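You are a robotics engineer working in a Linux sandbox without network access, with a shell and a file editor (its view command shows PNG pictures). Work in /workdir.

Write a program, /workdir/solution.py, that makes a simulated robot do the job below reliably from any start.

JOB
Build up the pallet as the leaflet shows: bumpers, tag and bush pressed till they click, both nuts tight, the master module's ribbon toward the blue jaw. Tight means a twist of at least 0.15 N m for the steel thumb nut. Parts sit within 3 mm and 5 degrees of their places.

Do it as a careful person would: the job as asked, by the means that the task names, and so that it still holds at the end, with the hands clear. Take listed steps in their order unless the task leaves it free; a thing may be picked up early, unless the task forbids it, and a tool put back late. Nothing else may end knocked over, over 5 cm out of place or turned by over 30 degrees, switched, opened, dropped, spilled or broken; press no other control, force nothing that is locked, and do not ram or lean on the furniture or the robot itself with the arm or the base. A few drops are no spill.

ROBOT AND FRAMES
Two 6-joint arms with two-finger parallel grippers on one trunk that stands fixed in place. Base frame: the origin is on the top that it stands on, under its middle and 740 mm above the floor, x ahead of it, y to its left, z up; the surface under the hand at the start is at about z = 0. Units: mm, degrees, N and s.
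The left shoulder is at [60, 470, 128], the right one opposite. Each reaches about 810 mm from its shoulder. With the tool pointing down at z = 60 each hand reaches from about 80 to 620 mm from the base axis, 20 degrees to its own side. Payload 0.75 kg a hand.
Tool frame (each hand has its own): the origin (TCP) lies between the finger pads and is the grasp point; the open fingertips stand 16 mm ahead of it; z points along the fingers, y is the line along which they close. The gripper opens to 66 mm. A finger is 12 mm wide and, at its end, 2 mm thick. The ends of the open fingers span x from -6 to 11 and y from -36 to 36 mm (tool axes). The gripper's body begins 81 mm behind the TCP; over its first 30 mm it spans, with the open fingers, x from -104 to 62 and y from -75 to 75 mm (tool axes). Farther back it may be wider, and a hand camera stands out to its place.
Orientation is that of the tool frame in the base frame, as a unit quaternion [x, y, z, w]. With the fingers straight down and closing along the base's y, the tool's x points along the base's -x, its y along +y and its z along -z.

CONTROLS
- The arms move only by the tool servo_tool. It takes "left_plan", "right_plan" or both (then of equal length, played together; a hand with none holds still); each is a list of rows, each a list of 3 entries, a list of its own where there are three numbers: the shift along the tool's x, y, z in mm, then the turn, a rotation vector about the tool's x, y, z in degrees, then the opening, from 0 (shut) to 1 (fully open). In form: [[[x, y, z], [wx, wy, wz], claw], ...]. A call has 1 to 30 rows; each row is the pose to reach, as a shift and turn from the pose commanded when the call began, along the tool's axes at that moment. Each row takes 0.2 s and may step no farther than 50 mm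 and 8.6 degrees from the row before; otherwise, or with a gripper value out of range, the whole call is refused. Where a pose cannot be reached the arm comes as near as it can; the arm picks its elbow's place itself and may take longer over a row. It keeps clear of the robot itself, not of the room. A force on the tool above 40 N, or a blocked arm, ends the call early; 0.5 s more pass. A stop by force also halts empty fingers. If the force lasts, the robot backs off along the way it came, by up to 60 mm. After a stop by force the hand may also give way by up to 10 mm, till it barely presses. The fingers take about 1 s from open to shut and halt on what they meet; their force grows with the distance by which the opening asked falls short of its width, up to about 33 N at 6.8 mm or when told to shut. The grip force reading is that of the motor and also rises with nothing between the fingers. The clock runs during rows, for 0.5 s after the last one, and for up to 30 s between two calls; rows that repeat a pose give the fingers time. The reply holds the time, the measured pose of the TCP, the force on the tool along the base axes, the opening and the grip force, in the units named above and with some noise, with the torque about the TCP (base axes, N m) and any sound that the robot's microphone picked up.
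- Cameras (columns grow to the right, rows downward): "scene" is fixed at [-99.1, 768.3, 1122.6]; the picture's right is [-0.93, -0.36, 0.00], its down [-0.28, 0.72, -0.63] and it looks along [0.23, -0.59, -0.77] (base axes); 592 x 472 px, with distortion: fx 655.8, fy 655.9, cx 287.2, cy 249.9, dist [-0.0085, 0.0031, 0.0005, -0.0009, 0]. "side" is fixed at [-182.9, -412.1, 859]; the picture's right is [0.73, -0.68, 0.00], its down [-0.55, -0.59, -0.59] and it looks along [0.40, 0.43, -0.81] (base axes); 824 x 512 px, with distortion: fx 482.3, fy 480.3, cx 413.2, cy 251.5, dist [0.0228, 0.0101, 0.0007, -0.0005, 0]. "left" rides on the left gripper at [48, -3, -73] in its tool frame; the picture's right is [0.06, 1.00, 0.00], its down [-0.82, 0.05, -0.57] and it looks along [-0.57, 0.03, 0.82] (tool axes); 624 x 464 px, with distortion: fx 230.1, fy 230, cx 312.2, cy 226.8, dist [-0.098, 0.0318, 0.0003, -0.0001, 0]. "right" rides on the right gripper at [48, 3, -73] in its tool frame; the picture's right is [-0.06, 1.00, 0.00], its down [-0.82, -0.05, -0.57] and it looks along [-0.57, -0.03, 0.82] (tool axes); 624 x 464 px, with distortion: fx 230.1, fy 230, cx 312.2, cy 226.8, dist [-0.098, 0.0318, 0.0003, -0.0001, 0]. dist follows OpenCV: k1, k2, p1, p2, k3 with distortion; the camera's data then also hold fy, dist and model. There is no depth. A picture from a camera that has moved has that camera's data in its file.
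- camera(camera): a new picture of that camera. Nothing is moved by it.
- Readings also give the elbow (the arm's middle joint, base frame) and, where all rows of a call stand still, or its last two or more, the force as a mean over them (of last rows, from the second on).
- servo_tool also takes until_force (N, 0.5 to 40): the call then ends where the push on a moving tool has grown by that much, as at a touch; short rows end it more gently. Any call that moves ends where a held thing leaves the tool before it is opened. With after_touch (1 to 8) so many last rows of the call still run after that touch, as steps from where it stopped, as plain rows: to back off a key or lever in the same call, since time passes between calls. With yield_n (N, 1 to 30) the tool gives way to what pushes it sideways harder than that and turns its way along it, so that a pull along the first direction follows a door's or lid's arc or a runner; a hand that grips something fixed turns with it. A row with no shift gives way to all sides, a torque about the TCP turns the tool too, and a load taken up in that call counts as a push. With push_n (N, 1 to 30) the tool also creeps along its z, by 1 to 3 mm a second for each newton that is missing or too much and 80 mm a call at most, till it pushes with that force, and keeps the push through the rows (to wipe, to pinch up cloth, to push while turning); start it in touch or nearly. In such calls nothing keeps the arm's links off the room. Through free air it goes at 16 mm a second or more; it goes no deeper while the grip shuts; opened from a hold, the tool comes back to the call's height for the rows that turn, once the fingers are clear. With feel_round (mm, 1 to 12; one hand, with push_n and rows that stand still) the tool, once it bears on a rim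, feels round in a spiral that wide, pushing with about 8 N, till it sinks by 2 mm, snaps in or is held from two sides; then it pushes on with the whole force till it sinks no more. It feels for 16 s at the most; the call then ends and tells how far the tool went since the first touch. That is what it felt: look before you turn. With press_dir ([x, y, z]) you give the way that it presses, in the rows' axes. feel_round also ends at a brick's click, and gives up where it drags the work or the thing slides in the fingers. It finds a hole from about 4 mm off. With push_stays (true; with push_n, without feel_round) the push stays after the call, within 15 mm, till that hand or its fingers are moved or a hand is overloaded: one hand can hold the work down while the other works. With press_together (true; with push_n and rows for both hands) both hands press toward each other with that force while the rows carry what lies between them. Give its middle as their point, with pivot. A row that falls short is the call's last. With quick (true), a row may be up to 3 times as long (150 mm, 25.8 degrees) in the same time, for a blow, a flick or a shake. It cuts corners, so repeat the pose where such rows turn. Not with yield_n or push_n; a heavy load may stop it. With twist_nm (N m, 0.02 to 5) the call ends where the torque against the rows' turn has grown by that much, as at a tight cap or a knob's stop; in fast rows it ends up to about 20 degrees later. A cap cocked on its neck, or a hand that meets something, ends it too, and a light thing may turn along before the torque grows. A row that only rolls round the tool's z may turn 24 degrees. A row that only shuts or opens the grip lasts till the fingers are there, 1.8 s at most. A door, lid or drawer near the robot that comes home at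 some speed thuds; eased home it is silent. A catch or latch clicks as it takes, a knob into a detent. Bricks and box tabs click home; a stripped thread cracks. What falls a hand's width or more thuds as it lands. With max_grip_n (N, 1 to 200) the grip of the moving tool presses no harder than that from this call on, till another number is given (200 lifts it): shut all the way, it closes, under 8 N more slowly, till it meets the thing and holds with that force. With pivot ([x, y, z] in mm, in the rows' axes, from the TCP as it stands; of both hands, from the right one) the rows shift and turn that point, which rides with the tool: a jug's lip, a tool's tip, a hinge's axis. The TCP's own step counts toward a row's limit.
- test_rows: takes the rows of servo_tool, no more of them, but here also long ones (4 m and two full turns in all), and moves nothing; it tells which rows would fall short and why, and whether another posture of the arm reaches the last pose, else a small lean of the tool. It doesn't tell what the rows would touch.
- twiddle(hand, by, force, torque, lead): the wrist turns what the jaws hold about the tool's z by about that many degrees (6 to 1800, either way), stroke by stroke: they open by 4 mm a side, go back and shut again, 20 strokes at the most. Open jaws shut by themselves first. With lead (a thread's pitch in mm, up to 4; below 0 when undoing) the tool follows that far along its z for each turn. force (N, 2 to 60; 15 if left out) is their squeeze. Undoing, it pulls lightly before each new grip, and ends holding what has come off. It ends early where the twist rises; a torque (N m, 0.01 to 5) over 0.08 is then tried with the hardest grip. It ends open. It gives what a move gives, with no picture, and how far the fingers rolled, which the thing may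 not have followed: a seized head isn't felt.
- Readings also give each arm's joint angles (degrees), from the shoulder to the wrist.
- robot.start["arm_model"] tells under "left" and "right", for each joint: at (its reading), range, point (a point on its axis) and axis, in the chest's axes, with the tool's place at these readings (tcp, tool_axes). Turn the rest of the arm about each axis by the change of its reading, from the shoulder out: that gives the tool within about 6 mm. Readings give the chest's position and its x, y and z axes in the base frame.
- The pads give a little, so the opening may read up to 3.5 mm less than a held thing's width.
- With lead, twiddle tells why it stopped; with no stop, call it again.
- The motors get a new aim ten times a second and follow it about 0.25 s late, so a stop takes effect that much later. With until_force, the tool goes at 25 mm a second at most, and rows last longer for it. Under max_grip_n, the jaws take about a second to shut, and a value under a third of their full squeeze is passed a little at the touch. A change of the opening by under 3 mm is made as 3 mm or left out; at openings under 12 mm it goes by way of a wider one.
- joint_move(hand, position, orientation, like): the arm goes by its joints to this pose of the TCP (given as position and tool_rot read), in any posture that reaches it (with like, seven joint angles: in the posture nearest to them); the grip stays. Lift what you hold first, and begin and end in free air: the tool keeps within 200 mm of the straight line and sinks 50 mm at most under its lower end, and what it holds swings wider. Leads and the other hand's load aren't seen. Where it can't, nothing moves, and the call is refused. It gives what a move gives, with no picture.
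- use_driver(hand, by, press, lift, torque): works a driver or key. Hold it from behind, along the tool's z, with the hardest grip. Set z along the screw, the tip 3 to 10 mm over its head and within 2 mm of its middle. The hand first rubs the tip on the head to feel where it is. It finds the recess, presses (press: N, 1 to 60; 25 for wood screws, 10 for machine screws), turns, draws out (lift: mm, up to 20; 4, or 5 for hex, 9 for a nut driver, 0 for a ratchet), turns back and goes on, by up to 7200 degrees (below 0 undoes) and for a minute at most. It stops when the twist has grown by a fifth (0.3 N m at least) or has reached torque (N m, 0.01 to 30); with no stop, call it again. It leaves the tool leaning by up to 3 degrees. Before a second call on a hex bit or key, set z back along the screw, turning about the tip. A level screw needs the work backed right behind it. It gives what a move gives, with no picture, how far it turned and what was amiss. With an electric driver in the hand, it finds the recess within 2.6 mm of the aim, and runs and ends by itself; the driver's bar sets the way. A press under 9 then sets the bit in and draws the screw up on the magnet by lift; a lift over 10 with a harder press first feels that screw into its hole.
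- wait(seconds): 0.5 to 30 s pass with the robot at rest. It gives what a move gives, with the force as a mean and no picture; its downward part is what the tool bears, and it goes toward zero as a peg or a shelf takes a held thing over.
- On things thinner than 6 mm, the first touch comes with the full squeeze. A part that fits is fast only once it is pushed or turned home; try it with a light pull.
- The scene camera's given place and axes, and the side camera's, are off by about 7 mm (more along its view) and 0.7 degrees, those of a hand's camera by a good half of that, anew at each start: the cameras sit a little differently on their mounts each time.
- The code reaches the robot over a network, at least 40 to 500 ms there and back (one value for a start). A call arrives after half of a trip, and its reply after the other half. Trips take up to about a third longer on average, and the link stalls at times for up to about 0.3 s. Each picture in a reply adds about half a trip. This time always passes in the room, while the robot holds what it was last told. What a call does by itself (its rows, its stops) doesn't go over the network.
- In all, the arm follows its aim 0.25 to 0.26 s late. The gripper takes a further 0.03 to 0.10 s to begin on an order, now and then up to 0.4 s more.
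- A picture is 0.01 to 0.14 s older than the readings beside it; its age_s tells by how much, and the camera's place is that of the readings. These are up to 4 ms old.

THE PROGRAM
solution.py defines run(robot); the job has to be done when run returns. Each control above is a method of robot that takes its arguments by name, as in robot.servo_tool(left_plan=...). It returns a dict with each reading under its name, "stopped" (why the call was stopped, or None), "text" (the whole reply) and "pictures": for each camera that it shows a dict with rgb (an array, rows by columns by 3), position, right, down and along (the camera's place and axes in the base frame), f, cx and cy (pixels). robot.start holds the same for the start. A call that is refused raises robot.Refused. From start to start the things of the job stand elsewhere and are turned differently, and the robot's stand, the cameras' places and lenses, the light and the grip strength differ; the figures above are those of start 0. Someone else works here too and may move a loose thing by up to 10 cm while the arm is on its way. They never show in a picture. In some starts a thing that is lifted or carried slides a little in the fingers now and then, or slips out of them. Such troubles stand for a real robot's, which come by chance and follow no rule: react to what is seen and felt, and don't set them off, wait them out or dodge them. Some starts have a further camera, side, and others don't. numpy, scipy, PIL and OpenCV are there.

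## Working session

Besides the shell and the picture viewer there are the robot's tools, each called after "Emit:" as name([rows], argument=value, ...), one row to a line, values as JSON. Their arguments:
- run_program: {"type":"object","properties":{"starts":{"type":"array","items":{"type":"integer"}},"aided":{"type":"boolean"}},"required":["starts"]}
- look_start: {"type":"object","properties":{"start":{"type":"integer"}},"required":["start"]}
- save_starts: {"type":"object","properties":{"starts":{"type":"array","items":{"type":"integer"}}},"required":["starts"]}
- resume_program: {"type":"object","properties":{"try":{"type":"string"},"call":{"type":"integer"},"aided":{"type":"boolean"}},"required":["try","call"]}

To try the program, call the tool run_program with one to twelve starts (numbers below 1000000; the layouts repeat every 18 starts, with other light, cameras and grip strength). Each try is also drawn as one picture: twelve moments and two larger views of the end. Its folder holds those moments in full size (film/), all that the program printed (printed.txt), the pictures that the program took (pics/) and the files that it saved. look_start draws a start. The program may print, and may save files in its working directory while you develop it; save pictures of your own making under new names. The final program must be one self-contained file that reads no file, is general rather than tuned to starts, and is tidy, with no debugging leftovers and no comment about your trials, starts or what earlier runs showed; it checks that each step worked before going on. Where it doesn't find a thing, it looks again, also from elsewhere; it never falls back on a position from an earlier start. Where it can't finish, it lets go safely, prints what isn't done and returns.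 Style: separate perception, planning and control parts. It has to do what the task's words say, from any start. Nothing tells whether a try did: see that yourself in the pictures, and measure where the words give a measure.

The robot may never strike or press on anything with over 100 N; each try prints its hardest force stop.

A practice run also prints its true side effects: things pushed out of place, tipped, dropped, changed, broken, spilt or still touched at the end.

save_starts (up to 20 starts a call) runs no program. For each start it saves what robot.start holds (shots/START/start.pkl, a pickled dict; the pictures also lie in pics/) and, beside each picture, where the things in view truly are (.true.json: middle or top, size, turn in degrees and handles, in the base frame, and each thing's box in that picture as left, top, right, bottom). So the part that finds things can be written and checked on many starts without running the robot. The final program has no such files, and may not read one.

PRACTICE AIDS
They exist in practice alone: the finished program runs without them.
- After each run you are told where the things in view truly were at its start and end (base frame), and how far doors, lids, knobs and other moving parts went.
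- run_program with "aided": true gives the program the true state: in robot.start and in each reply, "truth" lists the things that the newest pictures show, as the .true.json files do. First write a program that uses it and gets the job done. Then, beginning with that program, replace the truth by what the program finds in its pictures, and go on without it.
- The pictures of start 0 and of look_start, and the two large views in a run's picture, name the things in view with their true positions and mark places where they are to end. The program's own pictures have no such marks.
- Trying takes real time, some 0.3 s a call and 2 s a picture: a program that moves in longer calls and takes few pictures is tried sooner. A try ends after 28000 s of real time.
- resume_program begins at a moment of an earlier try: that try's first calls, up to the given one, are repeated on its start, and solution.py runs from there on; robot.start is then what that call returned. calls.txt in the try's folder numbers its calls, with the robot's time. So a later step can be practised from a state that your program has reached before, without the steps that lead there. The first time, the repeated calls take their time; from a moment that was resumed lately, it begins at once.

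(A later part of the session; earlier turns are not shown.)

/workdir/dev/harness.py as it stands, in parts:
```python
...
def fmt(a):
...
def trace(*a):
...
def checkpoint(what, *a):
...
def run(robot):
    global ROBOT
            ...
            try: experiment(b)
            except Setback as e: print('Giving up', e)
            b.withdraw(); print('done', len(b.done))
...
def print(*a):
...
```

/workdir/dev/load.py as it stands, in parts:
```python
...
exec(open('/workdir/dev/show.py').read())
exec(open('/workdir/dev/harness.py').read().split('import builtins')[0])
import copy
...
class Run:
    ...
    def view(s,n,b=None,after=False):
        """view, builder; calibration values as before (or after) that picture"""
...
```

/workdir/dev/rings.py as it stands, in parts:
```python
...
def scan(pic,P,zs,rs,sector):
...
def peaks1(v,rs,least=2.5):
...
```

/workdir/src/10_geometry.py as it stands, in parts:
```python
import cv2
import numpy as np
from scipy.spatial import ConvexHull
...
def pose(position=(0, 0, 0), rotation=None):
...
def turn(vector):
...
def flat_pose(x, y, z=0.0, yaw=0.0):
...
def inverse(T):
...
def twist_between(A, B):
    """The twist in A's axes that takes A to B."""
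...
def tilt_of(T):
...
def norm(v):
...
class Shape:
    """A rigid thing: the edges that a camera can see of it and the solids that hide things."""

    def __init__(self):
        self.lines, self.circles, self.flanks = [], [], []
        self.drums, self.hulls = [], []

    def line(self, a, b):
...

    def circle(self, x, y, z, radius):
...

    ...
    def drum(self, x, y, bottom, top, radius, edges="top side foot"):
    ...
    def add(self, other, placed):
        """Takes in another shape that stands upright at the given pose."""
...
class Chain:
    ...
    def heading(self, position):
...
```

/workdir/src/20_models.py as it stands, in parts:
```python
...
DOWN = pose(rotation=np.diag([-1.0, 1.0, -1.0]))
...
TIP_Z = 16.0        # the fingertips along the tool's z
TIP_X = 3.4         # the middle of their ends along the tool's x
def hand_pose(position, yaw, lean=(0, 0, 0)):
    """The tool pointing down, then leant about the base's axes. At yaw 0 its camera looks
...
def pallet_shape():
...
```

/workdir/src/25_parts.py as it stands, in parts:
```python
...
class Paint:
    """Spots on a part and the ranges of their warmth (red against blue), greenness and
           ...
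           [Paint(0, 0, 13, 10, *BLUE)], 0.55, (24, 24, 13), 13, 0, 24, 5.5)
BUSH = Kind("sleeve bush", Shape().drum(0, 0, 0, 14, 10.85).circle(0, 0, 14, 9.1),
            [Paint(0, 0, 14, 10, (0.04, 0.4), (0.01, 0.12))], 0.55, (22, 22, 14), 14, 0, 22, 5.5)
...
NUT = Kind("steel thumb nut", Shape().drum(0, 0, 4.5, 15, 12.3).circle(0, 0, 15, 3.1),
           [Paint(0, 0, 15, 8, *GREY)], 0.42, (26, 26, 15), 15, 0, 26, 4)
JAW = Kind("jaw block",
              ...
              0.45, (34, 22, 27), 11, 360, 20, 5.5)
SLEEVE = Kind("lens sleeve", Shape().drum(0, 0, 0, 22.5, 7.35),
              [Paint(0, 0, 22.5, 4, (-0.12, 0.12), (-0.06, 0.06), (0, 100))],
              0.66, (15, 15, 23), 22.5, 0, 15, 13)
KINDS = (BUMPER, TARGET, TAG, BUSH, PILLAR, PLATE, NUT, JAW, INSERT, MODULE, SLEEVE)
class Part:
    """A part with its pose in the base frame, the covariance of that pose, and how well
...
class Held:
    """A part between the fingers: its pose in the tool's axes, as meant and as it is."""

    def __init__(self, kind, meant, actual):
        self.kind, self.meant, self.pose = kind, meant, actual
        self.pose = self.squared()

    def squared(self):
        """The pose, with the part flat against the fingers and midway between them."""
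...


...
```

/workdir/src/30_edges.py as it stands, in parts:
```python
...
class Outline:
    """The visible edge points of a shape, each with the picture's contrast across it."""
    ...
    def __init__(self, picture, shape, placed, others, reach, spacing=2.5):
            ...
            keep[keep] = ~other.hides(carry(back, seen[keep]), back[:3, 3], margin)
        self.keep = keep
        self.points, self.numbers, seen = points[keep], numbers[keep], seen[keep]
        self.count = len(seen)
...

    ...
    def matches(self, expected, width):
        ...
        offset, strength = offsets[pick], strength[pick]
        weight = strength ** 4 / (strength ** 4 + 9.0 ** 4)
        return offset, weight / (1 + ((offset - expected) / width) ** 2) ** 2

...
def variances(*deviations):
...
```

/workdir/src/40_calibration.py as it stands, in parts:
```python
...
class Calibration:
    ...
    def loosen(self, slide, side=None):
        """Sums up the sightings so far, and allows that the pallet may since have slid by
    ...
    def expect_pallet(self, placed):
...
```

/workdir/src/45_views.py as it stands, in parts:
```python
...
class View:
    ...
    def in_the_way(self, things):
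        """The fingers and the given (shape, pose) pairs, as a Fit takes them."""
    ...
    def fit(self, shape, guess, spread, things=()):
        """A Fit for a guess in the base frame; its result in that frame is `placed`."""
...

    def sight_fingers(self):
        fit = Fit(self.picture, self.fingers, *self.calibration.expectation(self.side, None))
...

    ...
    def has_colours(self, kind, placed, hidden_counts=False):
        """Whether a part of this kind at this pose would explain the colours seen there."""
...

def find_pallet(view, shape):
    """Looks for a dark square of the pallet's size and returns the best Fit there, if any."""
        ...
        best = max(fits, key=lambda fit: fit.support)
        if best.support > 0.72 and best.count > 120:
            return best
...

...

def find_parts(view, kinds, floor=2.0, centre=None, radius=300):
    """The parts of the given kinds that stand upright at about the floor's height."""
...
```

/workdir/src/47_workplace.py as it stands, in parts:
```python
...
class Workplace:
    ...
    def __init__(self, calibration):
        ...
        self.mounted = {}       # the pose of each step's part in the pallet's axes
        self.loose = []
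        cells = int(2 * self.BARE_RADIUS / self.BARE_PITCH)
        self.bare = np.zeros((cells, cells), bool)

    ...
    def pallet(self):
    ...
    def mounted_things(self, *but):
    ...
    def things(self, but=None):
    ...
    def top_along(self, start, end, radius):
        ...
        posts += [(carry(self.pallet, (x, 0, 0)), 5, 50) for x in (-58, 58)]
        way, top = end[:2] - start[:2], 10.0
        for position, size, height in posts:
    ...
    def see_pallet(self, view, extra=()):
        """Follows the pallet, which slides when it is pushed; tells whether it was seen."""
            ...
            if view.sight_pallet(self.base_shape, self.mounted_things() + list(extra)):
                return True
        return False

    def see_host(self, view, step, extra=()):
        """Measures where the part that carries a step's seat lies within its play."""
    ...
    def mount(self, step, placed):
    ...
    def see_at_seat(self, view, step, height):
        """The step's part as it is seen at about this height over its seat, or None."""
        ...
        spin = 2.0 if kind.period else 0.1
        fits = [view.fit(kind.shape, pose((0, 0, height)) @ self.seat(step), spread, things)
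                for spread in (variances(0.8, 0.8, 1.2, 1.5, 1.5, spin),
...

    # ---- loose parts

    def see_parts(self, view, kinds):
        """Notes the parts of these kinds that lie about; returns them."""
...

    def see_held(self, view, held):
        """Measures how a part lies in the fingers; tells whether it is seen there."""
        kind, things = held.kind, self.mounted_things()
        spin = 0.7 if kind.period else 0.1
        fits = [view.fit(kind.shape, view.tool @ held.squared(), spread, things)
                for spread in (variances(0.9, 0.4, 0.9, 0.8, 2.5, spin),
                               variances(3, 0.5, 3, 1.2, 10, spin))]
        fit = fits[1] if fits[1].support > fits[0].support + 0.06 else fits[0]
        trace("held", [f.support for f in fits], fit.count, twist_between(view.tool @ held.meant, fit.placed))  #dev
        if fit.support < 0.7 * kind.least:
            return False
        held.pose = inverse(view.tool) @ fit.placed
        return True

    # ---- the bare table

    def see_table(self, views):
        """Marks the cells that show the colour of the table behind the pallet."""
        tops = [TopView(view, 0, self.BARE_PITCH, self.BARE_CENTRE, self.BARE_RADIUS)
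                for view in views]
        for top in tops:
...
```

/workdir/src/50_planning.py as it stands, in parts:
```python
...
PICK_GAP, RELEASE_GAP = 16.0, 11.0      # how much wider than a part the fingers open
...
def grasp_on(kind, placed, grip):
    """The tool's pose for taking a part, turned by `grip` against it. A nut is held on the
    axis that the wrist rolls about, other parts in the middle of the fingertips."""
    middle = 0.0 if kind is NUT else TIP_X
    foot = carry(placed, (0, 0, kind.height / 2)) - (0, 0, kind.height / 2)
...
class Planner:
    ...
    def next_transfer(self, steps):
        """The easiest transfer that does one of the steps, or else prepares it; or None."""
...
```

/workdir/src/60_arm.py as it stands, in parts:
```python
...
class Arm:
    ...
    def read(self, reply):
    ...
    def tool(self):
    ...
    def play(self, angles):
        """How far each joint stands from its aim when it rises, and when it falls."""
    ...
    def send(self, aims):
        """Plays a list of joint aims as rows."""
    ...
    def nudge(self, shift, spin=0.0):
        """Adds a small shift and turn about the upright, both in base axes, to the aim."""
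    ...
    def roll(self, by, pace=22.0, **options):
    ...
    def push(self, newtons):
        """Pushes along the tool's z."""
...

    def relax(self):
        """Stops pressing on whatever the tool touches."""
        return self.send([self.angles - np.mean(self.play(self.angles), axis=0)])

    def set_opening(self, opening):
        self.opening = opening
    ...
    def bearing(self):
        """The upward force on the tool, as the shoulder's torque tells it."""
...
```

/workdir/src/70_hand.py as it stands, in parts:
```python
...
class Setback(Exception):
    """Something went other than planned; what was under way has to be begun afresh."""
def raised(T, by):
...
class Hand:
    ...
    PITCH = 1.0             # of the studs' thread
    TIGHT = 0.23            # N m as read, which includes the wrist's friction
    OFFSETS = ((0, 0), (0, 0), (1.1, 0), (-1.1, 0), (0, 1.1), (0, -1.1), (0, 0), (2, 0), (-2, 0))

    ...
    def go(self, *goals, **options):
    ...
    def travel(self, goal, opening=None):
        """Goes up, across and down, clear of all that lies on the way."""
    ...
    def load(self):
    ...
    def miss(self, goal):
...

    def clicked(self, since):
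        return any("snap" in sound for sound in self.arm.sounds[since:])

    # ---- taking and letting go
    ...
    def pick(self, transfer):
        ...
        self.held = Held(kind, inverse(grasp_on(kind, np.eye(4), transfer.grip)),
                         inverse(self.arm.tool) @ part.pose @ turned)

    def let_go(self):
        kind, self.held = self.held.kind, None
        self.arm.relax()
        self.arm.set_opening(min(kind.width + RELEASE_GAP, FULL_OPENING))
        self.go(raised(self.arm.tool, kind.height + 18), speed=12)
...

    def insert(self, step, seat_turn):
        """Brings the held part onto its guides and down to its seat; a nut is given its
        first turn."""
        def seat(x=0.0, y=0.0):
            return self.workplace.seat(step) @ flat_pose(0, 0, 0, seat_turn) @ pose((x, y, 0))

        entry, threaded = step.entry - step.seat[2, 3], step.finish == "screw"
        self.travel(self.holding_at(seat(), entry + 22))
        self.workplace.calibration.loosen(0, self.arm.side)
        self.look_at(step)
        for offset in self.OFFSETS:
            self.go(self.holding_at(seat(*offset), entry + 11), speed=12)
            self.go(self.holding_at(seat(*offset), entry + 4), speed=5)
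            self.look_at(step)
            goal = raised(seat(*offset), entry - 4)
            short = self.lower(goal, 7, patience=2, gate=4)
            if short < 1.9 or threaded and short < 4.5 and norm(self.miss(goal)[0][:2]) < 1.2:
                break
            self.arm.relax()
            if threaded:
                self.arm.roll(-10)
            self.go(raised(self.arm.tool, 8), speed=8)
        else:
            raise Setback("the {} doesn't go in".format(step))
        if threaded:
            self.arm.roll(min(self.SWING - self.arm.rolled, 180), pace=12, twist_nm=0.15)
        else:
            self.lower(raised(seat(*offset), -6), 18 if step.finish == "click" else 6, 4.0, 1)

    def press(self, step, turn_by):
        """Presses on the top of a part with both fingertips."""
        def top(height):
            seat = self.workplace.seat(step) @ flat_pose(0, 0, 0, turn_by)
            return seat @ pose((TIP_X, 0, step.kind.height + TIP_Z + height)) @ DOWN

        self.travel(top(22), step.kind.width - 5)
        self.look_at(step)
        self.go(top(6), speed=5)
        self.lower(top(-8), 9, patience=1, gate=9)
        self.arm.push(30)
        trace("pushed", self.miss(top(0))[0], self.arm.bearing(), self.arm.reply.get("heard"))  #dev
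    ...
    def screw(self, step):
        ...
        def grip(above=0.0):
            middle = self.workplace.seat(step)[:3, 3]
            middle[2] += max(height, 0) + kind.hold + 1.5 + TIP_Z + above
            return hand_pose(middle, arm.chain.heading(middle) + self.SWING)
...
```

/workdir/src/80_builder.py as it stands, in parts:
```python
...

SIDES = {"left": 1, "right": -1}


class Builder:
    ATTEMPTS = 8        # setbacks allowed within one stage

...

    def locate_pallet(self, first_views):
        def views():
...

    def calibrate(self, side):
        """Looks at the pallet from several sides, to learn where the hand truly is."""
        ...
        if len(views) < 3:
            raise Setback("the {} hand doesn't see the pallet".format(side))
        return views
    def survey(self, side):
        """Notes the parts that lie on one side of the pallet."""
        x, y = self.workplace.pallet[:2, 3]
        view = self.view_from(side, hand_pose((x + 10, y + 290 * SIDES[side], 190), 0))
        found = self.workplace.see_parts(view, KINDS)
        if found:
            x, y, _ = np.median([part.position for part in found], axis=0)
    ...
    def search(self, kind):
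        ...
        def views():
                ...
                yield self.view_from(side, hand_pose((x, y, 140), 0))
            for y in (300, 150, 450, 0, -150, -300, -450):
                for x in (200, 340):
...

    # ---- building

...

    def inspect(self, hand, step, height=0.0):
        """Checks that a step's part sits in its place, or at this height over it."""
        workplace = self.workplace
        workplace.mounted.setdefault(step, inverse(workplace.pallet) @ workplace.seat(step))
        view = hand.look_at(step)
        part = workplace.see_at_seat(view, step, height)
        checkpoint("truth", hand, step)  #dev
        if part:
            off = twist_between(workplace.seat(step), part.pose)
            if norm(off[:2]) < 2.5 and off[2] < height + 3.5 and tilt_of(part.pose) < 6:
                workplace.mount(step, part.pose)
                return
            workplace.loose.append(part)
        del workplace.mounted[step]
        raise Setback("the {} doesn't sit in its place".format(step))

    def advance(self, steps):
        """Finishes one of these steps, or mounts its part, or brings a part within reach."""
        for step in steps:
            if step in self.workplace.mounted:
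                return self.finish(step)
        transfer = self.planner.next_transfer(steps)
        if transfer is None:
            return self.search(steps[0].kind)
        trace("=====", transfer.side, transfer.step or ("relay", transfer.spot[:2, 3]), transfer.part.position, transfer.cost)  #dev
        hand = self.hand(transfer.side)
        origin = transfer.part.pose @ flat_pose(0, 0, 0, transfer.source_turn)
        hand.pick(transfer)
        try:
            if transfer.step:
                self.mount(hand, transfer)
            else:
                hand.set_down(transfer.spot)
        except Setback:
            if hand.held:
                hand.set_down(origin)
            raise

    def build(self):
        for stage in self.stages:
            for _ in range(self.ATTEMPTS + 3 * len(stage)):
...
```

```bash
cd /workdir; sed -i 's/^top=.*/top=Shape().drum(0,0,1.2,14,11.05)/; s/^full=.*/full=Shape().drum(0,0,1.2,13.2,11.05,"side foot").circle(0,0,14,11.05).circle(0,0,13.2,7.85)/' /tmp/v3.py; python3 /tmp/v3.py | cut -c1-130
cat > /tmp/v4.py <<'E'
exec(open('/workdir/dev/rings.py').read())
rs=np.arange(3,10,.05)
top=Shape().drum(0,0,0,23,7.5,"top side")
for d,ns in (('019_start3',(928,930,937,940,950)),('019_start1',(1021,1023,1030,1033))):
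    R=Run(d)
    for n in ns:
        n=min(R.cam,key=lambda k:abs(k-n)); v,b=R.view(n)
        if R.cam[n][0]['width']<16: G=v.tool@inverse(grasp_on(SLEEVE,np.eye(4),0))@pose((0,0,1.3))
        elif n==950: G=b.workplace.pallet@pose((0,58,17))
        else: G=[p for p in b.workplace.loose if p.kind is SLEEVE][0].pose
        f=v.fit(top,G,variances(2,2,.5,.2,.2,.1)); eye=inverse(f.pose)[:3,3]
        print(d,n,'%.2f'%f.support,fmt(twist_between(G,f.placed)),'eye',np.hypot(*eye[:2]).round(),eye[2].round())
        print('    ',*[nm+' '+peaks1(scan(v.picture,f.pose,[23],rs,s)[0],rs,4)+' |' for nm,s in (('near',(-35,35)),('l',(60,120)),('r',(-120,-60)),('far',(145,215)))],'foot',peaks1(scan(v.picture,f.pose,[0],rs,(-30,30))[0],rs,6))
E
python3 /tmp/v4.py
```

```text
019_start3 309   low [0.7 -0.3 2.4 -0.0] 11.53 6.71
   301 [-0.6 0.2 1.4] 0.62 [0.7 -0.2 1.1 -0.4 -3.0] 0.88 [0.7 -0.2 0.2 -0.3 -0.9] 0.74 [0.6 -0.2 0.4 -0.3 -1.3] foot 9.35(21) 10.4
   304 [-0.6 0.2 1.4] 0.61 [0.6 -0.3 1.4 -0.8 -3.3] 0.61 [-1.8 -0.6 2.8 -1.0 3.0] 0.56 [-2.0 -0.6 3.3 -0.2 2.7] foot 9.40(22) 10.5
019_start1 320   low [0.1 -0.7 1.9 0.2] 6.83 -33.54
   312 [-0.2 0.7 1.6] 0.58 [0.4 -0.6 0.1 0.1 -2.8] 0.91 [0.4 -0.5 -0.9 0.2 -0.9] 0.77 [0.4 -0.5 -0.7 0.2 -1.4] foot 9.25(15) 10.35
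   315 [-0.2 0.7 1.6] 0.55 [0.0 -0.7 1.0 -0.1 -3.1] 0.81 [0.1 -0.7 -0.3 -0.3 -1.0] 0.73 [0.2 -0.7 -0.3 -0.3 -1.2] foot 9.30(8) 10.
019_start0 276   low [0.5 0.1 1.0 0.0] 10.07 5.55
   266 [0.3 -0.0 1.2] 0.66 [0.8 0.1 -0.5 0.2 -2.4] 0.90 [0.8 0.1 -1.4 0.2 -0.4] 0.77 [0.7 0.1 -1.2 0.2 -0.5] foot 9.50(52) 10.15(6
   269 [0.3 -0.0 1.2] 0.62 [-0.2 -0.1 0.7 -0.7 -0.9] 0.75 [-0.4 -0.2 0.3 -0.9 0.6] 0.72 [0.0 0.0 -0.2 -0.2 0.1] foot 9.50(48) 10.0
019_start2 223   low [0.7 0.0 1.0 0.0] 5.41 6.49
   213 [0.7 -0.0 1.4] 0.61 [0.6 -0.1 -0.1 -0.2 -2.8] 0.89 [0.6 0.0 -0.9 0.2 -0.8] 0.79 [0.5 0.0 -0.8 0.2 -0.9] foot 9.20(33) 10.25
   216 [0.7 -0.0 1.4] 0.63 [0.7 0.0 -0.1 0.2 -3.2] 0.78 [-1.8 -0.2 1.5 -0.6 2.7] 0.61 [-1.5 -0.1 1.3 -0.7 1.7] foot 9.20(36) 10.25
016_start0 256   low [0.1 0.5 1.2 0.1] 6.63 4.67
   246 [0.3 -0.4 1.0] 0.67 [0.4 0.5 -0.1 0.3 -2.4] 0.90 [0.4 0.4 -1.1 -0.0 -0.5] 0.77 [0.3 0.4 -0.9 -0.1 -0.6] foot 9.50(35) 10.20
   249 [0.3 -0.4 1.0] 0.69 [0.1 0.5 0.2 0.4 -2.0] 0.93 [0.0 0.5 -0.6 0.1 -0.2] 0.83 [-0.0 0.5 -0.4 0.1 -0.2] foot 9.50(35) 10.45(7
016_start1 295   low [0.6 -0.4 7.5 0.0] 12.20 8.36
   286 [-0.7 0.3 1.3] 0.58 [0.4 -0.3 0.2 -0.2 -2.7] 0.89 [0.5 -0.3 -0.8 -0.4 -0.7] 0.77 [0.6 -0.3 -0.7 -0.5 -1.2] foot 9.20(12) 10
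   289 [-0.7 0.3 1.3] 0.49 [-1.2 -0.0 2.2 0.9 -0.1] 0.64 [-1.6 -0.6 1.7 -0.8 2.5] 0.57 [-1.3 -0.3 1.7 -0.5 1.5] foot 9.20(12) 10.3
019_start3 928 0.90 [1.3 -3.1 -0.1 -0.0 0.0 -0.0] eye 50.0 166.0
     near 5.20(6) 5.55(6) 7.50(36) 7.60(36) | l 3.45(4) 3.55(4) 4.25(5) 4.80(7) 7.35(97) | r 3.85(4) 4.50(6) 4.60(6) 4.85(7) 5.50(6) 7.50(98) | far 5.60(7) 7.15(99) 7.55(110) | foot 7.40(87) 9.40(6)
019_start3 930 0.87 [1.8 -3.0 -0.2 0.0 -0.0 -0.0] eye 49.0 123.0
     near 5.20(14) 7.55(28) | l 5.45(7) 7.45(89) | r 5.55(8) 7.60(86) 9.65(4) | far 5.70(6) 7.40(88) | foot 7.55(90) 7.65(90) 7.80(91) 7.90(91)
019_start3 937 0.68 [-0.3 0.1 -0.1 0.0 -0.0 -0.0] eye 47.0 105.0
     near 5.00(11) 6.45(11) 7.50(13) | l 5.25(6) 5.35(6) 7.55(20) 8.65(6) 8.75(6) 8.95(6) | r 5.35(7) 5.50(7) 7.65(7) | far 5.95(7) 7.55(70) | foot 7.05(34)
019_start3 940 0.68 [-0.4 0.1 0.0 -0.0 -0.0 0.0] eye 47.0 105.0
     near 4.95(12) 6.50(11) 7.50(14) | l 5.40(7) 7.55(15) 8.90(4) 9.00(4) | r 5.30(7) 7.60(6) | far 5.70(8) 5.95(9) 7.55(55) | foot 7.15(6) 8.55(31)
019_start3 950 0.44 [0.7 -4.3 0.0 0.0 -0.0 -0.0] eye 40.0 159.0
     near 3.45(6) 6.10(6) 7.55(44) 9.25(12) 9.35(12) 9.55(12) | l 5.55(7) 5.65(7) 6.80(8) 7.15(8) 8.25(32) 9.90(16) | r 4.45(5) 4.55(5) 4.80(4) 4.90(4) 6.15(8) 6.25(8) 6.55(9) 6.65(9) 7.85(37) 8.30(36) | far 8.95(14) 9.15(15) 9.45(16) | foot 3.90(10) 4.00(10) 4.55(8) 6.25(10) 6.35(10) 7.95(55) 9.80(63)
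019_start1 1021 0.92 [-1.2 8.5 -0.1 -0.1 -0.0 0.0] eye 45.0 165.0
     near 5.25(15) 7.50(38) 7.60(38) | l 3.65(4) 4.40(5) 5.00(11) 5.15(11) 5.55(14) 7.40(79) | r 5.25(13) 5.45(13) 5.75(14) 7.20(78) 7.60(85) | far 7.60(100) | foot 7.30(72) 7.65(67)
019_start1 1023 0.85 [-0.2 8.5 -0.2 -0.1 0.0 -0.0] eye 48.0 124.0
     near 4.25(19) 5.70(6) 7.40(22) 7.50(22) | l 5.20(5) 5.50(5) 7.50(71) | r 5.50(5) 7.50(75) | far 5.45(4) 6.00(4) 7.60(73) | foot 7.70(77)
019_start1 1030 0.61 [0.8 0.1 0.1 -0.0 -0.0 -0.0] eye 47.0 104.0
     near 4.90(9) 6.55(7) 7.50(9) | l 5.45(6) 7.50(10) | r 5.40(4) 5.50(4) 7.65(6) | far 5.75(7) 5.90(7) 6.05(7) 7.60(50) | foot 7.15(25)
019_start1 1033 0.53 [0.8 0.1 0.0 -0.0 -0.0 0.0] eye 47.0 104.0
     near 5.00(10) 6.55(4) 7.55(6) | l 5.40(5) 7.40(9) 7.50(9) | r 5.35(4) 7.65(7) | far 5.65(7) 5.80(6) 6.05(7) 7.60(48) | foot 7.20(7) 7.55(7)
```

```bash
cd /workdir; ls shots | tr '\n' ' '; cat > /tmp/s1.py <<'E'
import json,glob,numpy as np,collections
for d in sorted(glob.glob('/workdir/shots/*'),key=lambda s:int(s.split('/')[-1]))[:18]:
    T={}
    for f in glob.glob(d+'/pics/*.true.json')+glob.glob(d+'/*.true.json'):
        j=json.load(open(f)); j=j['things'] if isinstance(j,dict) else j
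        for t in j:
            if 'centre' in t: T[t['name'],tuple(t['centre'])]=t
    pal=[k[1] for k in T if 'pallet' in k[0] and 'leaf' not in k[0]]
    P=np.array([k[1] for k in T if any(w in k[0] for w in 'bumper target tag bush pillar nest nut jaw module sleeve'.split())])
    s=''
    for sg in (1,-1):
        Q=P[(P[:,1]-pal[0][1])*sg>0]; s+=' | n%d x %d..%d dy %d..%d'%(len(Q),Q[:,0].min(),Q[:,0].max(),np.abs(Q[:,1]-pal[0][1]).min(),np.abs(Q[:,1]-pal[0][1]).max())
    print(d.split('/')[-1],pal[0][:2],s,sorted({k[0] for k in T if not any(w in k[0] for w in 'bumper target tag bush pillar nest nut jaw module sleeve'.split())}) if d.endswith('/0') else '')
E
python3 /tmp/s1.py
```

```text
0 1 10 11 12 13 14 15 16 17 2 3 4 5 6 7 8 9 Traceback (most recent call last):
  File "/tmp/s1.py", line 12, in <module>
    Q=P[(P[:,1]-pal[0][1])*sg>0]; s+=' | n%d x %d..%d dy %d..%d'%(len(Q),Q[:,0].min(),Q[:,0].max(),np.abs(Q[:,1]-pal[0][1]).min(),np.abs(Q[:,1]-pal[0][1]).max())
                ~~~^^^
IndexError: list index out of range
```

```bash
cd /workdir; python3 - <<'E'
import json,glob
f=sorted(glob.glob('shots/0/**/*.true.json',recursive=True)); print(f)
j=json.load(open([x for x in f if 'scene' in x][0])); j=j['things'] if isinstance(j,dict) else j
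print([(t['name'],t.get('centre')) for t in j]); print(j[0])
E
```

```text
['shots/0/pics/000_left.true.json', 'shots/0/pics/000_right.true.json', 'shots/0/pics/000_scene.true.json', 'shots/0/pics/000_side.true.json']
[('switch target', [201.0, -188.0, 10.0]), ('spacer pillar', [269.0, 376.0, 14.0]), ('spacer pillar', [249.0, -346.0, 14.0]), ('nest plate', [352.0, 331.0, 13.0]), ('nest insert', [269.0, -183.0, 11.0]), ('jaw block', [290.0, -249.0, 15.0]), ('master module', [310.0, -313.0, 18.0]), ('lens sleeve', [313.0, 254.0, 16.0]), ('corner bumper', [208.0, 354.0, 11.0]), ('corner bumper', [187.0, -365.0, 11.0]), ('corner bumper', [228.0, 299.0, 11.0]), ('corner bumper', [170.0, -309.0, 11.0]), ('steel thumb nut', [289.0, 320.0, 12.0]), ('steel thumb nut', [232.0, -288.0, 12.0]), ('data tag', [249.0, 241.0, 11.0]), ('sleeve bush', [152.0, -250.0, 11.0])]
{'name': 'switch target', 'centre': [201.0, -188.0, 10.0], 'size': [30.0, 14.0, 12.0], 'yaw': 17.0, 'tilt': 0, 'foot_top_z': [4.0, 16.0], 'box': [307, 210, 320, 219]}
```

```bash
cd /workdir; cat > /tmp/s1.py <<'E'
import json,glob,numpy as np,collections
for d in sorted(glob.glob('/workdir/shots/*'),key=lambda s:int(s.split('/')[-1]))[:18]:
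    T={}
    for f in glob.glob(d+'/pics/*.true.json'):
        j=json.load(open(f)); j=j['things'] if isinstance(j,dict) else j
        for t in j:
            if 'centre' in t: T[t['name'],tuple(t['centre'])]=t
    P=np.array([(*k[1][:2],t['foot_top_z'][0]) for k,t in T.items()])
    mid=(P[:,1].max()+P[:,1].min())/2; s=''
    for sg in (1,-1):
        Q=P[(P[:,1]-mid)*sg>0]; s+=' | n%d x %d..%d y %d..%d z %s'%(len(Q),Q[:,0].min(),Q[:,0].max(),Q[:,1].min(),Q[:,1].max(),sorted(set(Q[:,2].astype(int).tolist())))
    print(d.split('/')[-1],s)
E
python3 /tmp/s1.py; grep -h "calibrated left" runs/01[59]*/trace.txt | sed 's/.*\] //'
```

```text
0  | n7 x 208..352 y 241..376 z [4] | n9 x 152..310 y -365..-183 z [4]
1  | n7 x 220..350 y 284..416 z [4] | n9 x 164..316 y -288..-113 z [4]
2  | n7 x 105..250 y 159..294 z [4] | n9 x 189..333 y -377..-205 z [4]
3  | n7 x 244..379 y 354..494 z [4] | n9 x 179..323 y -266..-94 z [4]
4  | n7 x 122..258 y 114..255 z [4] | n9 x 198..344 y -492..-320 z [4]
5  | n7 x 197..327 y 255..387 z [4] | n9 x 218..381 y -386..-196 z [4]
6  | n7 x 202..331 y 329..459 z [4] | n9 x 204..368 y -303..-112 z [4]
7  | n7 x 246..374 y 254..384 z [4] | n9 x 170..309 y -308..-143 z [4]
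8  | n7 x 201..330 y 344..475 z [4] | n9 x 153..316 y -301..-111 z [4]
9  | n7 x 195..333 y 211..355 z [4] | n9 x 216..351 y -384..-217 z [4]
10  | n7 x 199..332 y 294..431 z [4] | n9 x 174..333 y -302..-140 z [4]
11  | n7 x 253..385 y 338..473 z [4] | n9 x 210..368 y -270..-88 z [4]
12  | n7 x 179..312 y 240..369 z [4] | n9 x 178..364 y -381..-215 z [4]
13  | n7 x 177..317 y 214..345 z [4] | n9 x 89..221 y -311..-146 z [4]
14  | n7 x 197..330 y 337..474 z [4] | n9 x 115..305 y -288..-123 z [4]
15  | n7 x 136..281 y 111..246 z [4] | n9 x 201..361 y -485..-301 z [4]
16  | n7 x 106..244 y 172..317 z [4] | n9 x 216..352 y -367..-202 z [4]
17  | n7 x 210..346 y 305..451 z [4] | n9 x 106..267 y -334..-148 z [4]
[284.4 4.0 -90.0]
[277.8 103.5 -89.4]
[226.9 -46.9 -90.1]
[277.6 101.3 -89.8]
```

```bash
cd /workdir; python3 - <<'E'
import re
def sub(f,a,b,n=1):
    s=open(f).read(); assert a in s,(f,a); open(f,'w').write(s.replace(a,b,n))
sub('src/10_geometry.py','''    """A rigid thing: the edges that a camera can see of it and the solids that hide things."""

    def __init__(self):
''','''    """A rigid thing: the edges that a camera can see of it and the solids that hide things.
    Its edges count from about the given contrast on."""

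    def __init__(self, contrast=9.0):
        self.contrast = contrast
''')
sub('src/30_edges.py','''        self.keep = keep
''','''        self.faint = shape.contrast
''')
sub('src/30_edges.py','strength ** 4 + 9.0 ** 4','strength ** 4 + self.faint ** 4')
sub('src/25_parts.py','Shape().drum(0, 0, 0, 14, 10.85).circle(0, 0, 14, 9.1)','Shape().drum(0, 0, 1.2, 14, 11.05)')
sub('src/25_parts.py','''Shape().drum(0, 0, 0, 22.5, 7.35),
              [Paint(0, 0, 22.5, 4, (-0.12, 0.12), (-0.06, 0.06), (0, 100))],
              0.66, (15, 15, 23), 22.5, 0, 15, 13)''','''Shape(5.0).drum(0, 0, 0.4, 23, 7.5).circle(0, 0, 23, 5.4),
              [Paint(0, 0, 23, 6.2, (-0.12, 0.12), (-0.06, 0.06), (0, 100))],
              0.6, (15, 15, 23), 23, 0, 15, 13)''')
E
cat > /tmp/v5.py <<'E'
exec(open('/workdir/dev/rings.py').read())
shapes={'old':Shape().drum(0,0,0,22.5,7.35),'new':SLEEVE.shape,'noin':Shape(5.).drum(0,0,.4,23,7.5),'in4':Shape(4.).drum(0,0,.4,23,7.5).circle(0,0,23,5.4)}
for d,ns in (('019_start3',(928,930,937,940,950)),('019_start1',(1021,1023,1030,1033))):
    R=Run(d)
    for n in ns:
        n=min(R.cam,key=lambda k:abs(k-n)); v,b=R.view(n,after=n==950); th=[]
        if R.cam[n][0]['width']<16: G=v.tool@inverse(grasp_on(SLEEVE,np.eye(4),0))@pose((0,0,1.3))
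        elif n==950: G=b.workplace.pallet@pose((0,58,17)); th=[(b.workplace.base_shape,b.workplace.pallet)]+b.workplace.mounted_things()
        else: G=[p for p in b.workplace.loose if p.kind is SLEEVE][0].pose; G=v.fit(SLEEVE.shape,G,variances(4,4,2,.5,.5,.1)).placed
        print(d,n)
        for k,s in shapes.items():
            fs=[v.fit(s,G,sp,th) for sp in (variances(.9,.4,.9,.8,2.5,.1),variances(3,2,3,3,10,.1))]
            print('   ',k,*['%.2f %d %s'%(f.support,f.count,fmt(twist_between(G,f.placed)[:5])) for f in fs],v.has_colours(SLEEVE,fs[0].placed))
E
python3 /tmp/v5.py
```

```text
019_start3 928
    old 0.86 46 [-0.2 0.0 0.3 0.1 0.6] 0.89 47 [-0.4 0.0 1.2 0.1 0.5] True
    new 0.69 67 [0.1 0.0 -0.5 0.0 0.3] 0.69 67 [0.3 0.0 -1.5 0.1 0.6] True
    noin 0.92 45 [-0.0 0.0 -0.2 -0.0 0.3] 0.91 47 [0.2 0.0 -1.1 -0.0 0.5] True
    in4 0.70 67 [0.1 0.0 -0.5 0.0 0.4] 0.70 67 [0.3 0.0 -1.6 0.1 0.6] True
019_start3 930
    old 0.80 66 [-0.4 -0.0 0.8 0.0 0.5] 0.85 66 [-0.6 -0.1 1.5 0.0 0.2] True
    new 0.79 93 [0.0 0.0 -0.3 -0.0 0.4] 0.79 93 [0.1 0.0 -0.6 -0.0 0.5] True
    noin 0.87 66 [0.0 0.0 -0.4 -0.0 0.3] 0.85 66 [0.2 0.0 -0.7 -0.0 0.4] True
    in4 0.81 93 [0.0 0.0 -0.3 -0.0 0.4] 0.80 93 [0.1 0.0 -0.6 -0.0 0.5] True
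019_start3 937
    old 0.72 52 [-0.4 0.1 1.0 0.2 -0.6] 0.74 53 [-0.6 0.1 1.5 0.2 -0.8] True
    new 0.69 82 [0.0 0.2 -0.4 -0.0 -0.3] 0.68 82 [0.2 0.2 -1.0 -0.1 0.3] True
    noin 0.84 50 [0.0 0.2 -0.3 0.2 -0.6] 0.85 47 [0.9 0.3 -3.2 -0.1 2.8] True
    in4 0.71 82 [0.0 0.2 -0.3 -0.0 -0.3] 0.71 82 [0.2 0.2 -0.9 -0.1 0.3] True
019_start3 940
    old 0.53 58 [-2.2 0.1 0.8 -0.1 5.6] 0.58 53 [-1.9 0.7 -1.6 0.9 11.4] True
    new 0.62 89 [-1.9 0.2 0.1 -0.0 5.1] 0.63 91 [-2.3 0.7 0.5 1.4 5.4] True
    noin 0.65 55 [-2.1 0.1 1.1 -0.1 2.7] 0.65 50 [-1.4 1.0 -3.2 1.8 11.7] True
    in4 0.65 89 [-1.9 0.2 0.1 -0.0 5.0] 0.65 91 [-2.3 0.7 0.6 1.3 5.4] True
019_start3 950
    old 0.44 31 [0.8 -0.9 -1.2 1.3 1.4] 0.48 33 [0.2 -4.1 5.5 3.5 2.1] True
    new 0.66 53 [0.3 0.0 -0.3 -0.1 0.0] 0.40 56 [2.6 -3.4 6.5 5.5 -3.9] True
    noin 0.48 32 [1.1 -1.2 -1.5 2.2 0.7] 0.53 33 [2.6 -3.3 4.9 4.9 -4.0] True
    in4 0.69 53 [0.3 -0.0 -0.4 -0.2 -0.0] 0.40 56 [2.6 -3.4 6.5 5.6 -3.9] True
019_start1 1021
    old 0.86 44 [-0.2 0.0 0.5 0.0 0.4] 0.90 44 [-0.5 -0.1 1.8 0.0 0.2] True
    new 0.75 64 [0.0 0.0 -0.3 -0.1 0.2] 0.77 65 [0.1 0.0 -0.9 -0.1 0.4] True
    noin 0.92 44 [-0.0 -0.0 -0.1 -0.1 0.1] 0.92 44 [0.1 0.0 -0.5 -0.1 0.1] True
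    in4 0.76 64 [0.0 0.0 -0.3 -0.1 0.2] 0.76 65 [0.2 0.1 -0.9 -0.0 0.4] True
019_start1 1023
    old 0.80 65 [-0.3 0.0 0.8 0.0 0.5] 0.84 65 [-0.6 0.0 1.5 0.0 0.3] True
    new 0.74 92 [0.0 0.0 -0.3 0.0 0.4] 0.73 92 [0.1 0.0 -0.6 0.0 0.5] True
    noin 0.86 65 [0.0 0.0 -0.4 0.0 0.4] 0.85 65 [0.2 0.0 -0.8 0.0 0.5] True
    in4 0.77 92 [0.0 0.0 -0.3 -0.0 0.4] 0.76 92 [0.1 0.0 -0.6 0.0 0.5] True
019_start1 1030
    old 0.67 52 [0.9 -0.1 -0.3 -0.8 2.5] 0.41 64 [-7.3 -1.7 3.6 0.8 -29.2] True
    new 0.62 84 [0.9 -0.1 -0.0 -0.6 -0.0] 0.49 96 [-11.8 -1.6 3.2 -2.6 -15.5] True
    noin 0.81 51 [0.9 -0.1 0.2 -0.8 -0.5] 0.42 65 [-7.5 -1.7 3.4 0.2 -28.4] True
    in4 0.66 84 [0.9 -0.1 -0.0 -0.6 0.0] 0.50 95 [-11.7 -1.6 3.1 -2.7 -15.6] True
019_start1 1033
    old 0.46 52 [0.7 0.0 0.0 -0.3 2.4] 0.28 56 [-8.2 -0.9 3.0 1.0 -24.9] True
    new 0.54 84 [0.9 0.0 -0.3 -0.4 0.7] 0.38 99 [-5.5 -1.4 2.4 -1.2 21.4] True
    noin 0.66 51 [0.8 0.0 0.3 -0.3 -0.3] 0.61 65 [-5.0 -1.7 3.1 -6.6 14.5] True
    in4 0.61 84 [0.9 0.0 -0.2 -0.4 0.7] 0.41 97 [-5.5 -1.4 1.9 -1.2 23.8] True
```

```bash
cd /workdir; python3 - <<'E'
def sub(f,a,b,n=1):
    s=open(f).read(); assert a in s,(f,a); open(f,'w').write(s.replace(a,b,n))
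sub('src/25_parts.py','Shape(5.0)','Shape(4.0)')
sub('src/25_parts.py','''    """A part between the fingers: its pose in the tool's axes, as meant and as it is."""

    def __init__(self, kind, meant, actual):
        self.kind, self.meant, self.pose = kind, meant, actual
        self.pose = self.squared()
''','''    """A part between the fingers: its pose in the tool's axes, as meant and as it is, how well
    a picture bore that out, and where the part was taken from."""

    def __init__(self, kind, meant, tool, origin):
        self.kind, self.meant, self.origin = kind, meant, origin
        self.pose, self.support = inverse(tool) @ origin, None
        self.pose = self.squared()
''')
sub('src/45_views.py','''    def sight_fingers(self):''','''    def support(self, shape, placed, things=()):
        """How well the picture bears out a shape at just this pose."""
        return Outline(self.picture, shape, inverse(self.camera) @ placed,
                       self.in_the_way(things), 3).support()

    def sight_fingers(self):''')
sub('src/45_views.py','floor=2.0','floor=3.0')
sub('src/45_views.py','def find_pallet(view, shape):','def find_pallet(view, shape, least=0.72):')
sub('src/45_views.py','best.support > 0.72 and','best.support > least and')
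W='src/47_workplace.py'
s=open(W).read()
a=s.index('    def see_held'); b=s.index('    # ---- the bare table')
s=s[:a]+'''    def see_held(self, view, held):
        """Measures how a part lies in the fingers; tells whether it is seen there."""
        kind, things = held.kind, self.mounted_things()
        if held.support:
            support = view.support(kind.shape, view.tool @ held.pose, things)
            trace("still", support, held.support)  #dev
            if support > 0.78 * held.support:
                return True
        spin = 0.7 if kind.period else 0.1
        close, wide = (view.fit(kind.shape, view.tool @ held.squared(), spread, things)
                       for spread in (variances(0.9, 0.4, 0.9, 0.8, 2.5, spin),
                                      variances(3, 0.5, 3, 1.2, 10, spin)))
        fit = wide if wide.support > max(close.support + 0.06, kind.least) else close
        trace("held", [close.support, wide.support], fit.count, twist_between(view.tool @ held.meant, fit.placed))  #dev
        if fit.support < 0.7 * kind.least:
            return False
        held.pose, held.support = inverse(view.tool) @ fit.placed, fit.support
        return True

'''+s[b:]
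a=s.index('        fits = [view.fit(kind.shape, pose((0, 0, height))'); b=s.index('    # ---- loose parts')
s=s[:a]+'''        close, wide = (view.fit(kind.shape, pose((0, 0, height)) @ self.seat(step), spread, things)
                       for spread in (variances(0.8, 0.8, 1.2, 1.5, 1.5, spin),
                                      variances(3, 3, 4, 9, 9, 2 * spin)))
        trace("at seat", [(f.support, f.count, twist_between(self.seat(step), f.placed)) for f in (close, wide)])  #dev
        fit = wide if wide.support > max(close.support + 0.15, kind.least + 0.1) else close
        if fit.support > 0.65 * kind.least and view.has_colours(kind, fit.placed, True):
            return Part(kind, fit.placed, fit.spread, fit.support)
        return None

'''+s[b:]
s=s.replace('''    def see_host(self''','''    def find_pallet_anew(self, view):
        """Looks all over a picture for the pallet with what is mounted on it."""
        assembly = pallet_shape()
        for step, placed in self.mounted.items():
            assembly.add(step.kind.shape, placed)
        fit = find_pallet(view, assembly, 0.58)
        if fit:
            self.calibration.loosen(5.0)
            self.calibration.expect_pallet(fit.placed)
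        return bool(fit) and self.see_pallet(view)

    def see_host(self''')
s=s.replace('''                return True
        return False

    def find_pallet_anew''','''                self.pallet_known = True
                return True
        self.pallet_known = False
        return False

    def find_pallet_anew''')
s=s.replace('''        self.loose = []
''','''        self.loose = []
        self.pallet_known = True
''',1)
s=s.replace("way, top = end[:2] - start[:2], 10.0","way, top = end[:2] - start[:2], 14.0")
open(W,'w').write(s)

A='src/60_arm.py'
sub(A,'''    def relax(self):
        """Stops pressing on whatever the tool touches."""
        return self.send([self.angles - np.mean(self.play(self.angles), axis=0)])

''','')
H='src/70_hand.py'
s=open(H).read()
s=s.replace('''    TIGHT = 0.23            # N m as read, which includes the wrist's friction
''','''    TIGHT = 0.235           # N m as read, which includes the wrist's friction
''')
s=s.replace('''    def clicked(self, since):
        return any("snap" in sound for sound in self.arm.sounds[since:])
''','''    def ease(self):
        """Nearly stops pressing down, without pulling."""
        for _ in range(3):
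            if self.load() < 5:
                break
            self.arm.nudge((0, 0, (self.load() - 3) / (1.1 * self.STIFFNESS)))

    def clicked(self, since):
        """Whether a part was heard to snap in, and not to pop out again."""
        heard = " ".join(self.arm.sounds[since:])
        return heard.rfind("snap") > heard.rfind("pop")
''')
s=s.replace('''                         inverse(self.arm.tool) @ part.pose @ turned)''','''                         self.arm.tool, part.pose @ turned)''')
s=s.replace('''        self.arm.relax()
        self.arm.set_opening(min(kind.width + RELEASE_GAP''','''        self.ease()
        self.arm.set_opening(min(kind.width + RELEASE_GAP''')
a=s.index('    def insert(self')
s=s[:a]+'''    def insert(self, step, seat_turn):
        """Brings the held part onto its guides and down to its seat; a nut is given its
        first turn."""
        def seat(x=0.0, y=0.0):
            return self.workplace.seat(step) @ flat_pose(0, 0, 0, seat_turn) @ pose((x, y, 0))

        entry = step.entry - step.seat[2, 3]
        self.travel(self.holding_at(seat(), entry + 22))
        self.workplace.calibration.loosen(0, self.arm.side)
        self.look_at(step)
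        for attempt, offset in enumerate(self.OFFSETS):
            self.go(self.holding_at(seat(*offset), entry + 11), speed=12)
            self.go(self.holding_at(seat(*offset), entry + 4), speed=5)
            self.look_at(step)
            if self.push_in(step, seat(*offset), entry, attempt):
                return
            self.ease()
            if step.finish == "screw":
                self.arm.roll(-10)
            height = self.miss(seat())[0][2]
            self.go(raised(self.arm.tool, entry + 8 - height), speed=8)
        raise Setback("the {} doesn't go in".format(step))

    def push_in(self, step, seat, entry, attempt):
        """One try at it, from just above the guides; tells whether the part went down."""
        goal = raised(seat, entry - 4)
        short = self.lower(goal, 7, patience=2, gate=4)
        in_line = norm(self.miss(goal)[0][:2]) < 1.2
        if step.finish == "screw":
            trace("seated", step.kind.name[-6:], self.miss(raised(seat, 6))[0])  #dev
            if short < 1.9 or short < 4.5 and in_line:
                self.arm.roll(min(self.SWING - self.arm.rolled, 60), pace=10, twist_nm=0.1)
                return True
            return False
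        clicks = step.finish == "click"
        if short > (3.0 if clicks and in_line and attempt > 1 else 1.9):
            return False
        short = self.lower(raised(seat, -6), 18 if clicks else 6, 4.0, 1) - 6
        if short > 2.2:
            short = self.lower(raised(seat, -6), 18 if clicks else 11, 2.0, 4) - 6
        trace("seated", step.kind.name[-6:], self.miss(seat)[0])  #dev
        return short < 3.0

    def press(self, step, turn_by):
        """Presses on the top of a part with both fingertips."""
        def top(height):
            seat = self.workplace.seat(step) @ flat_pose(0, 0, 0, turn_by)
            return seat @ pose((TIP_X, 0, step.kind.height + TIP_Z + height)) @ DOWN

        self.travel(top(22), step.kind.width - 5)
        self.look_at(step)
        self.go(top(6), speed=5)
        self.lower(top(-8), 9, patience=1, gate=9)
        self.arm.push(30)
        trace("pushed", self.miss(top(0))[0], self.arm.bearing(), self.arm.reply.get("heard"))  #dev
        self.go(raised(self.arm.tool, 28), speed=12, opening=step.kind.width + RELEASE_GAP)

    def screw(self, step):
        """Turns a nut down stroke by stroke till it stops, then slowly with a fresh grip;
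        tells whether it took the twist that makes it tight."""
        arm, kind = self.arm, step.kind
        height, twist, stopped = step.entry - step.seat[2, 3] - 1.5, 0.0, False

        def grip(above=0.0):
            middle = self.workplace.seat(step)[:3, 3]
            middle[2] += max(height, 0) + kind.hold + 1.5 + TIP_Z + above
            return hand_pose(middle, arm.chain.heading(middle) + self.SWING)

        self.travel(grip(25), kind.width + RELEASE_GAP)
        self.look_at(step)
        for _ in range(16):
            self.settle(grip())
            arm.set_opening(0)
            if arm.width < kind.width - 6:
                break
            start = arm.rolled
            if stopped:
                twist = self.twist_slowly()
                stopped = twist > self.TIGHT / 2
            else:
                stopped = not arm.roll(self.SWING - start, pace=12, twist_nm=0.08)
            height -= self.PITCH * (arm.rolled - start) / 360
            trace("stroke", stopped, arm.rolled - start, twist, arm.width, height, self.miss(grip())[0])  #dev
            arm.set_opening(kind.width + RELEASE_GAP)
            if twist > self.TIGHT:
                break
            arm.roll(-self.SWING - arm.rolled)
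            self.look_at(step)
        arm.set_opening(kind.width + RELEASE_GAP)
        self.go(raised(arm.tool, 30), speed=12)
        return twist > self.TIGHT

    def twist_slowly(self):
        """Rolls on in small steps, over the knurls if need be; returns the twist reached."""
        twists = []
        while len(twists) < 11 and max(twists, default=0) < 1.4 * self.TIGHT:
            self.arm.roll(3, pace=3)
            twists.append(self.arm.torque[2])
        trace("twists", np.array(twists) * 100)  #dev
        return float(np.mean(sorted(twists)[-2:]))
'''
open(H,'w').write(s)
sub('src/50_planning.py','middle = 0.0 if kind is NUT else TIP_X','middle = 1.5 if kind is NUT else TIP_X')
sub('src/50_planning.py','''A nut is held on the
    axis that the wrist rolls about,''','''A nut is held near the
    axis that the wrist rolls about,''')
sub('src/25_parts.py','(26, 26, 15), 15, 0, 26, 4)','(26, 26, 15), 15, 0, 26, 5)')
sub(H,'kind.hold + 1.5 + TIP_Z','kind.hold + 0.5 + TIP_Z')

B='src/80_builder.py'
s=open(B).read()
a=s.index('    def locate_pallet'); b=s.index('    def calibrate')
s=s[:a]+'''    def overviews(self):
        for x in (260, 200, 320):
            for y in (40, -40, 150, -150):
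                yield self.view_from("left" if y > 0 else "right", hand_pose((x, y, 200), 0))

    def locate_pallet(self, first_views):
        for view in itertools.chain(first_views, self.overviews()):
            fit = find_pallet(view, self.workplace.base_shape)
            if fit:
                return fit.placed
        raise DeadEnd("the pallet isn't to be seen")

    def regain_pallet(self):
        if not any(self.workplace.find_pallet_anew(view) for view in self.overviews()):
            raise DeadEnd("the pallet isn't to be seen")

'''+s[b:]
s=s.replace('''            raise Setback("the {} hand doesn't see the pallet".format(side))''','''            raise DeadEnd("the {} hand doesn't see the pallet".format(side))''')
a=s.index("        x, y = self.workplace.pallet[:2, 3]\n        view = self.view_from"); b=s.index('        if found:')
s=s[:a]+'''        y, found = self.workplace.pallet[1, 3] + 300 * SIDES[side], []
        for x in (320, 195):
            found += self.workplace.see_parts(self.view_from(side, hand_pose((x, y, 170), 0)), KINDS)
'''+s[b:]
a=s.index('            for y in (300, 150, 450'); b=s.index('    # ---- building')
s=s[:a]+'''            for height, yaw in ((150, 0), (110, 25)):
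                for y in (300, 150, 450, 0, -150, -300, -450):
                    for x in (180, 320):
                        yield self.view_from("left" if y >= 0 else "right",
                                             hand_pose((x, y, height), yaw))

        if not any(self.workplace.see_parts(view, [kind]) for view in views()):
            raise DeadEnd("no {} is to be seen".format(kind.name))

'''+s[b:]
a=s.index('    def inspect')
s=s[:a]+'''    def inspect(self, hand, step, height=0.0):
        """Checks that a step's part sits in its place, or at this height over it."""
        workplace = self.workplace
        workplace.mounted.setdefault(step, inverse(workplace.pallet) @ workplace.seat(step))
        part = workplace.see_at_seat(hand.look_at(step), step, height)
        checkpoint("truth", hand, step)  #dev
        if part:
            off = twist_between(workplace.seat(step), part.pose)
            if step.finish == "screw" or (norm(off[:2]) < 2.5 and off[2] < 3.5
                                          and tilt_of(part.pose) < 6):
                workplace.mount(step, part.pose)
                return
            workplace.loose.append(part)
        del workplace.mounted[step]
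        raise Setback("the {} doesn't sit in its place".format(step))

    def advance(self, steps):
        """Finishes one of these steps, or mounts its part, or brings a part within reach."""
        self.put_back()
        if not self.workplace.pallet_known:
            self.regain_pallet()
        for step in steps:
            if step in self.workplace.mounted:
                return self.finish(step)
        transfer = self.planner.next_transfer(steps)
        if transfer is None:
            return self.search(steps[0].kind)
        trace("=====", transfer.side, transfer.step or ("relay", transfer.spot[:2, 3]), transfer.part.position, transfer.cost)  #dev
        hand = self.hand(transfer.side)
        hand.pick(transfer)
        if transfer.step:
            self.mount(hand, transfer)
        else:
            hand.set_down(transfer.spot)

    def put_back(self):
        """Returns a part that is still held to where it was taken from."""
        for hand in self.hands.values():
            if hand.held:
                hand.set_down(hand.held.origin)

    def build(self):
        for stage in self.stages:
            for _ in range(self.ATTEMPTS + 3 * len(stage)):
                steps = [step for step in stage if step not in self.done]
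                if not steps:
                    break
                checkpoint("state", self)  #dev
                try:
                    self.advance(steps)
                except Setback as setback:
                    print("Trying again:", setback)
            if any(step not in self.workplace.mounted for step in stage):
                raise DeadEnd("too many setbacks")

    def withdraw(self):
        """Lets go of what is held and takes the hands out of the way."""
        for _ in range(3):
            try:
                self.put_back()
                for side in list(self.out):
                    self.park(side)
                return
            except Setback as setback:
                print("While withdrawing:", setback)


def run(robot):
    builder = Builder(robot)
    try:
        builder.get_bearings(robot.start)
        builder.build()
    except (DeadEnd, Setback, robot.Refused) as reason:
        print("Giving up:", reason)
    builder.withdraw()
    left = [str(step) for stage in builder.stages for step in stage if step not in builder.done]
    print("Not done: " + ", ".join(left) if left else "The pallet is built up.")
'''
s=s.replace('''class Builder:''','''class DeadEnd(Exception):
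    """The job can't go on."""


class Builder:''').replace('SIDES = {"left": 1, "right": -1}\n\n\n','SIDES = {"left": 1, "right": -1}\n\n\n')
s=s.replace("ATTEMPTS = 8 ","ATTEMPTS = 6 ")
open(B,'w').write(s)
sub('src/10_geometry.py','import cv2\n','import itertools\n\nimport cv2\n')
sub('dev/harness.py','except Setback as e:','except (Setback,DeadEnd) as e:')
E
dev/build.sh dev/harness.py; grep -n "relax" src/*
```

```text
(no output)
```

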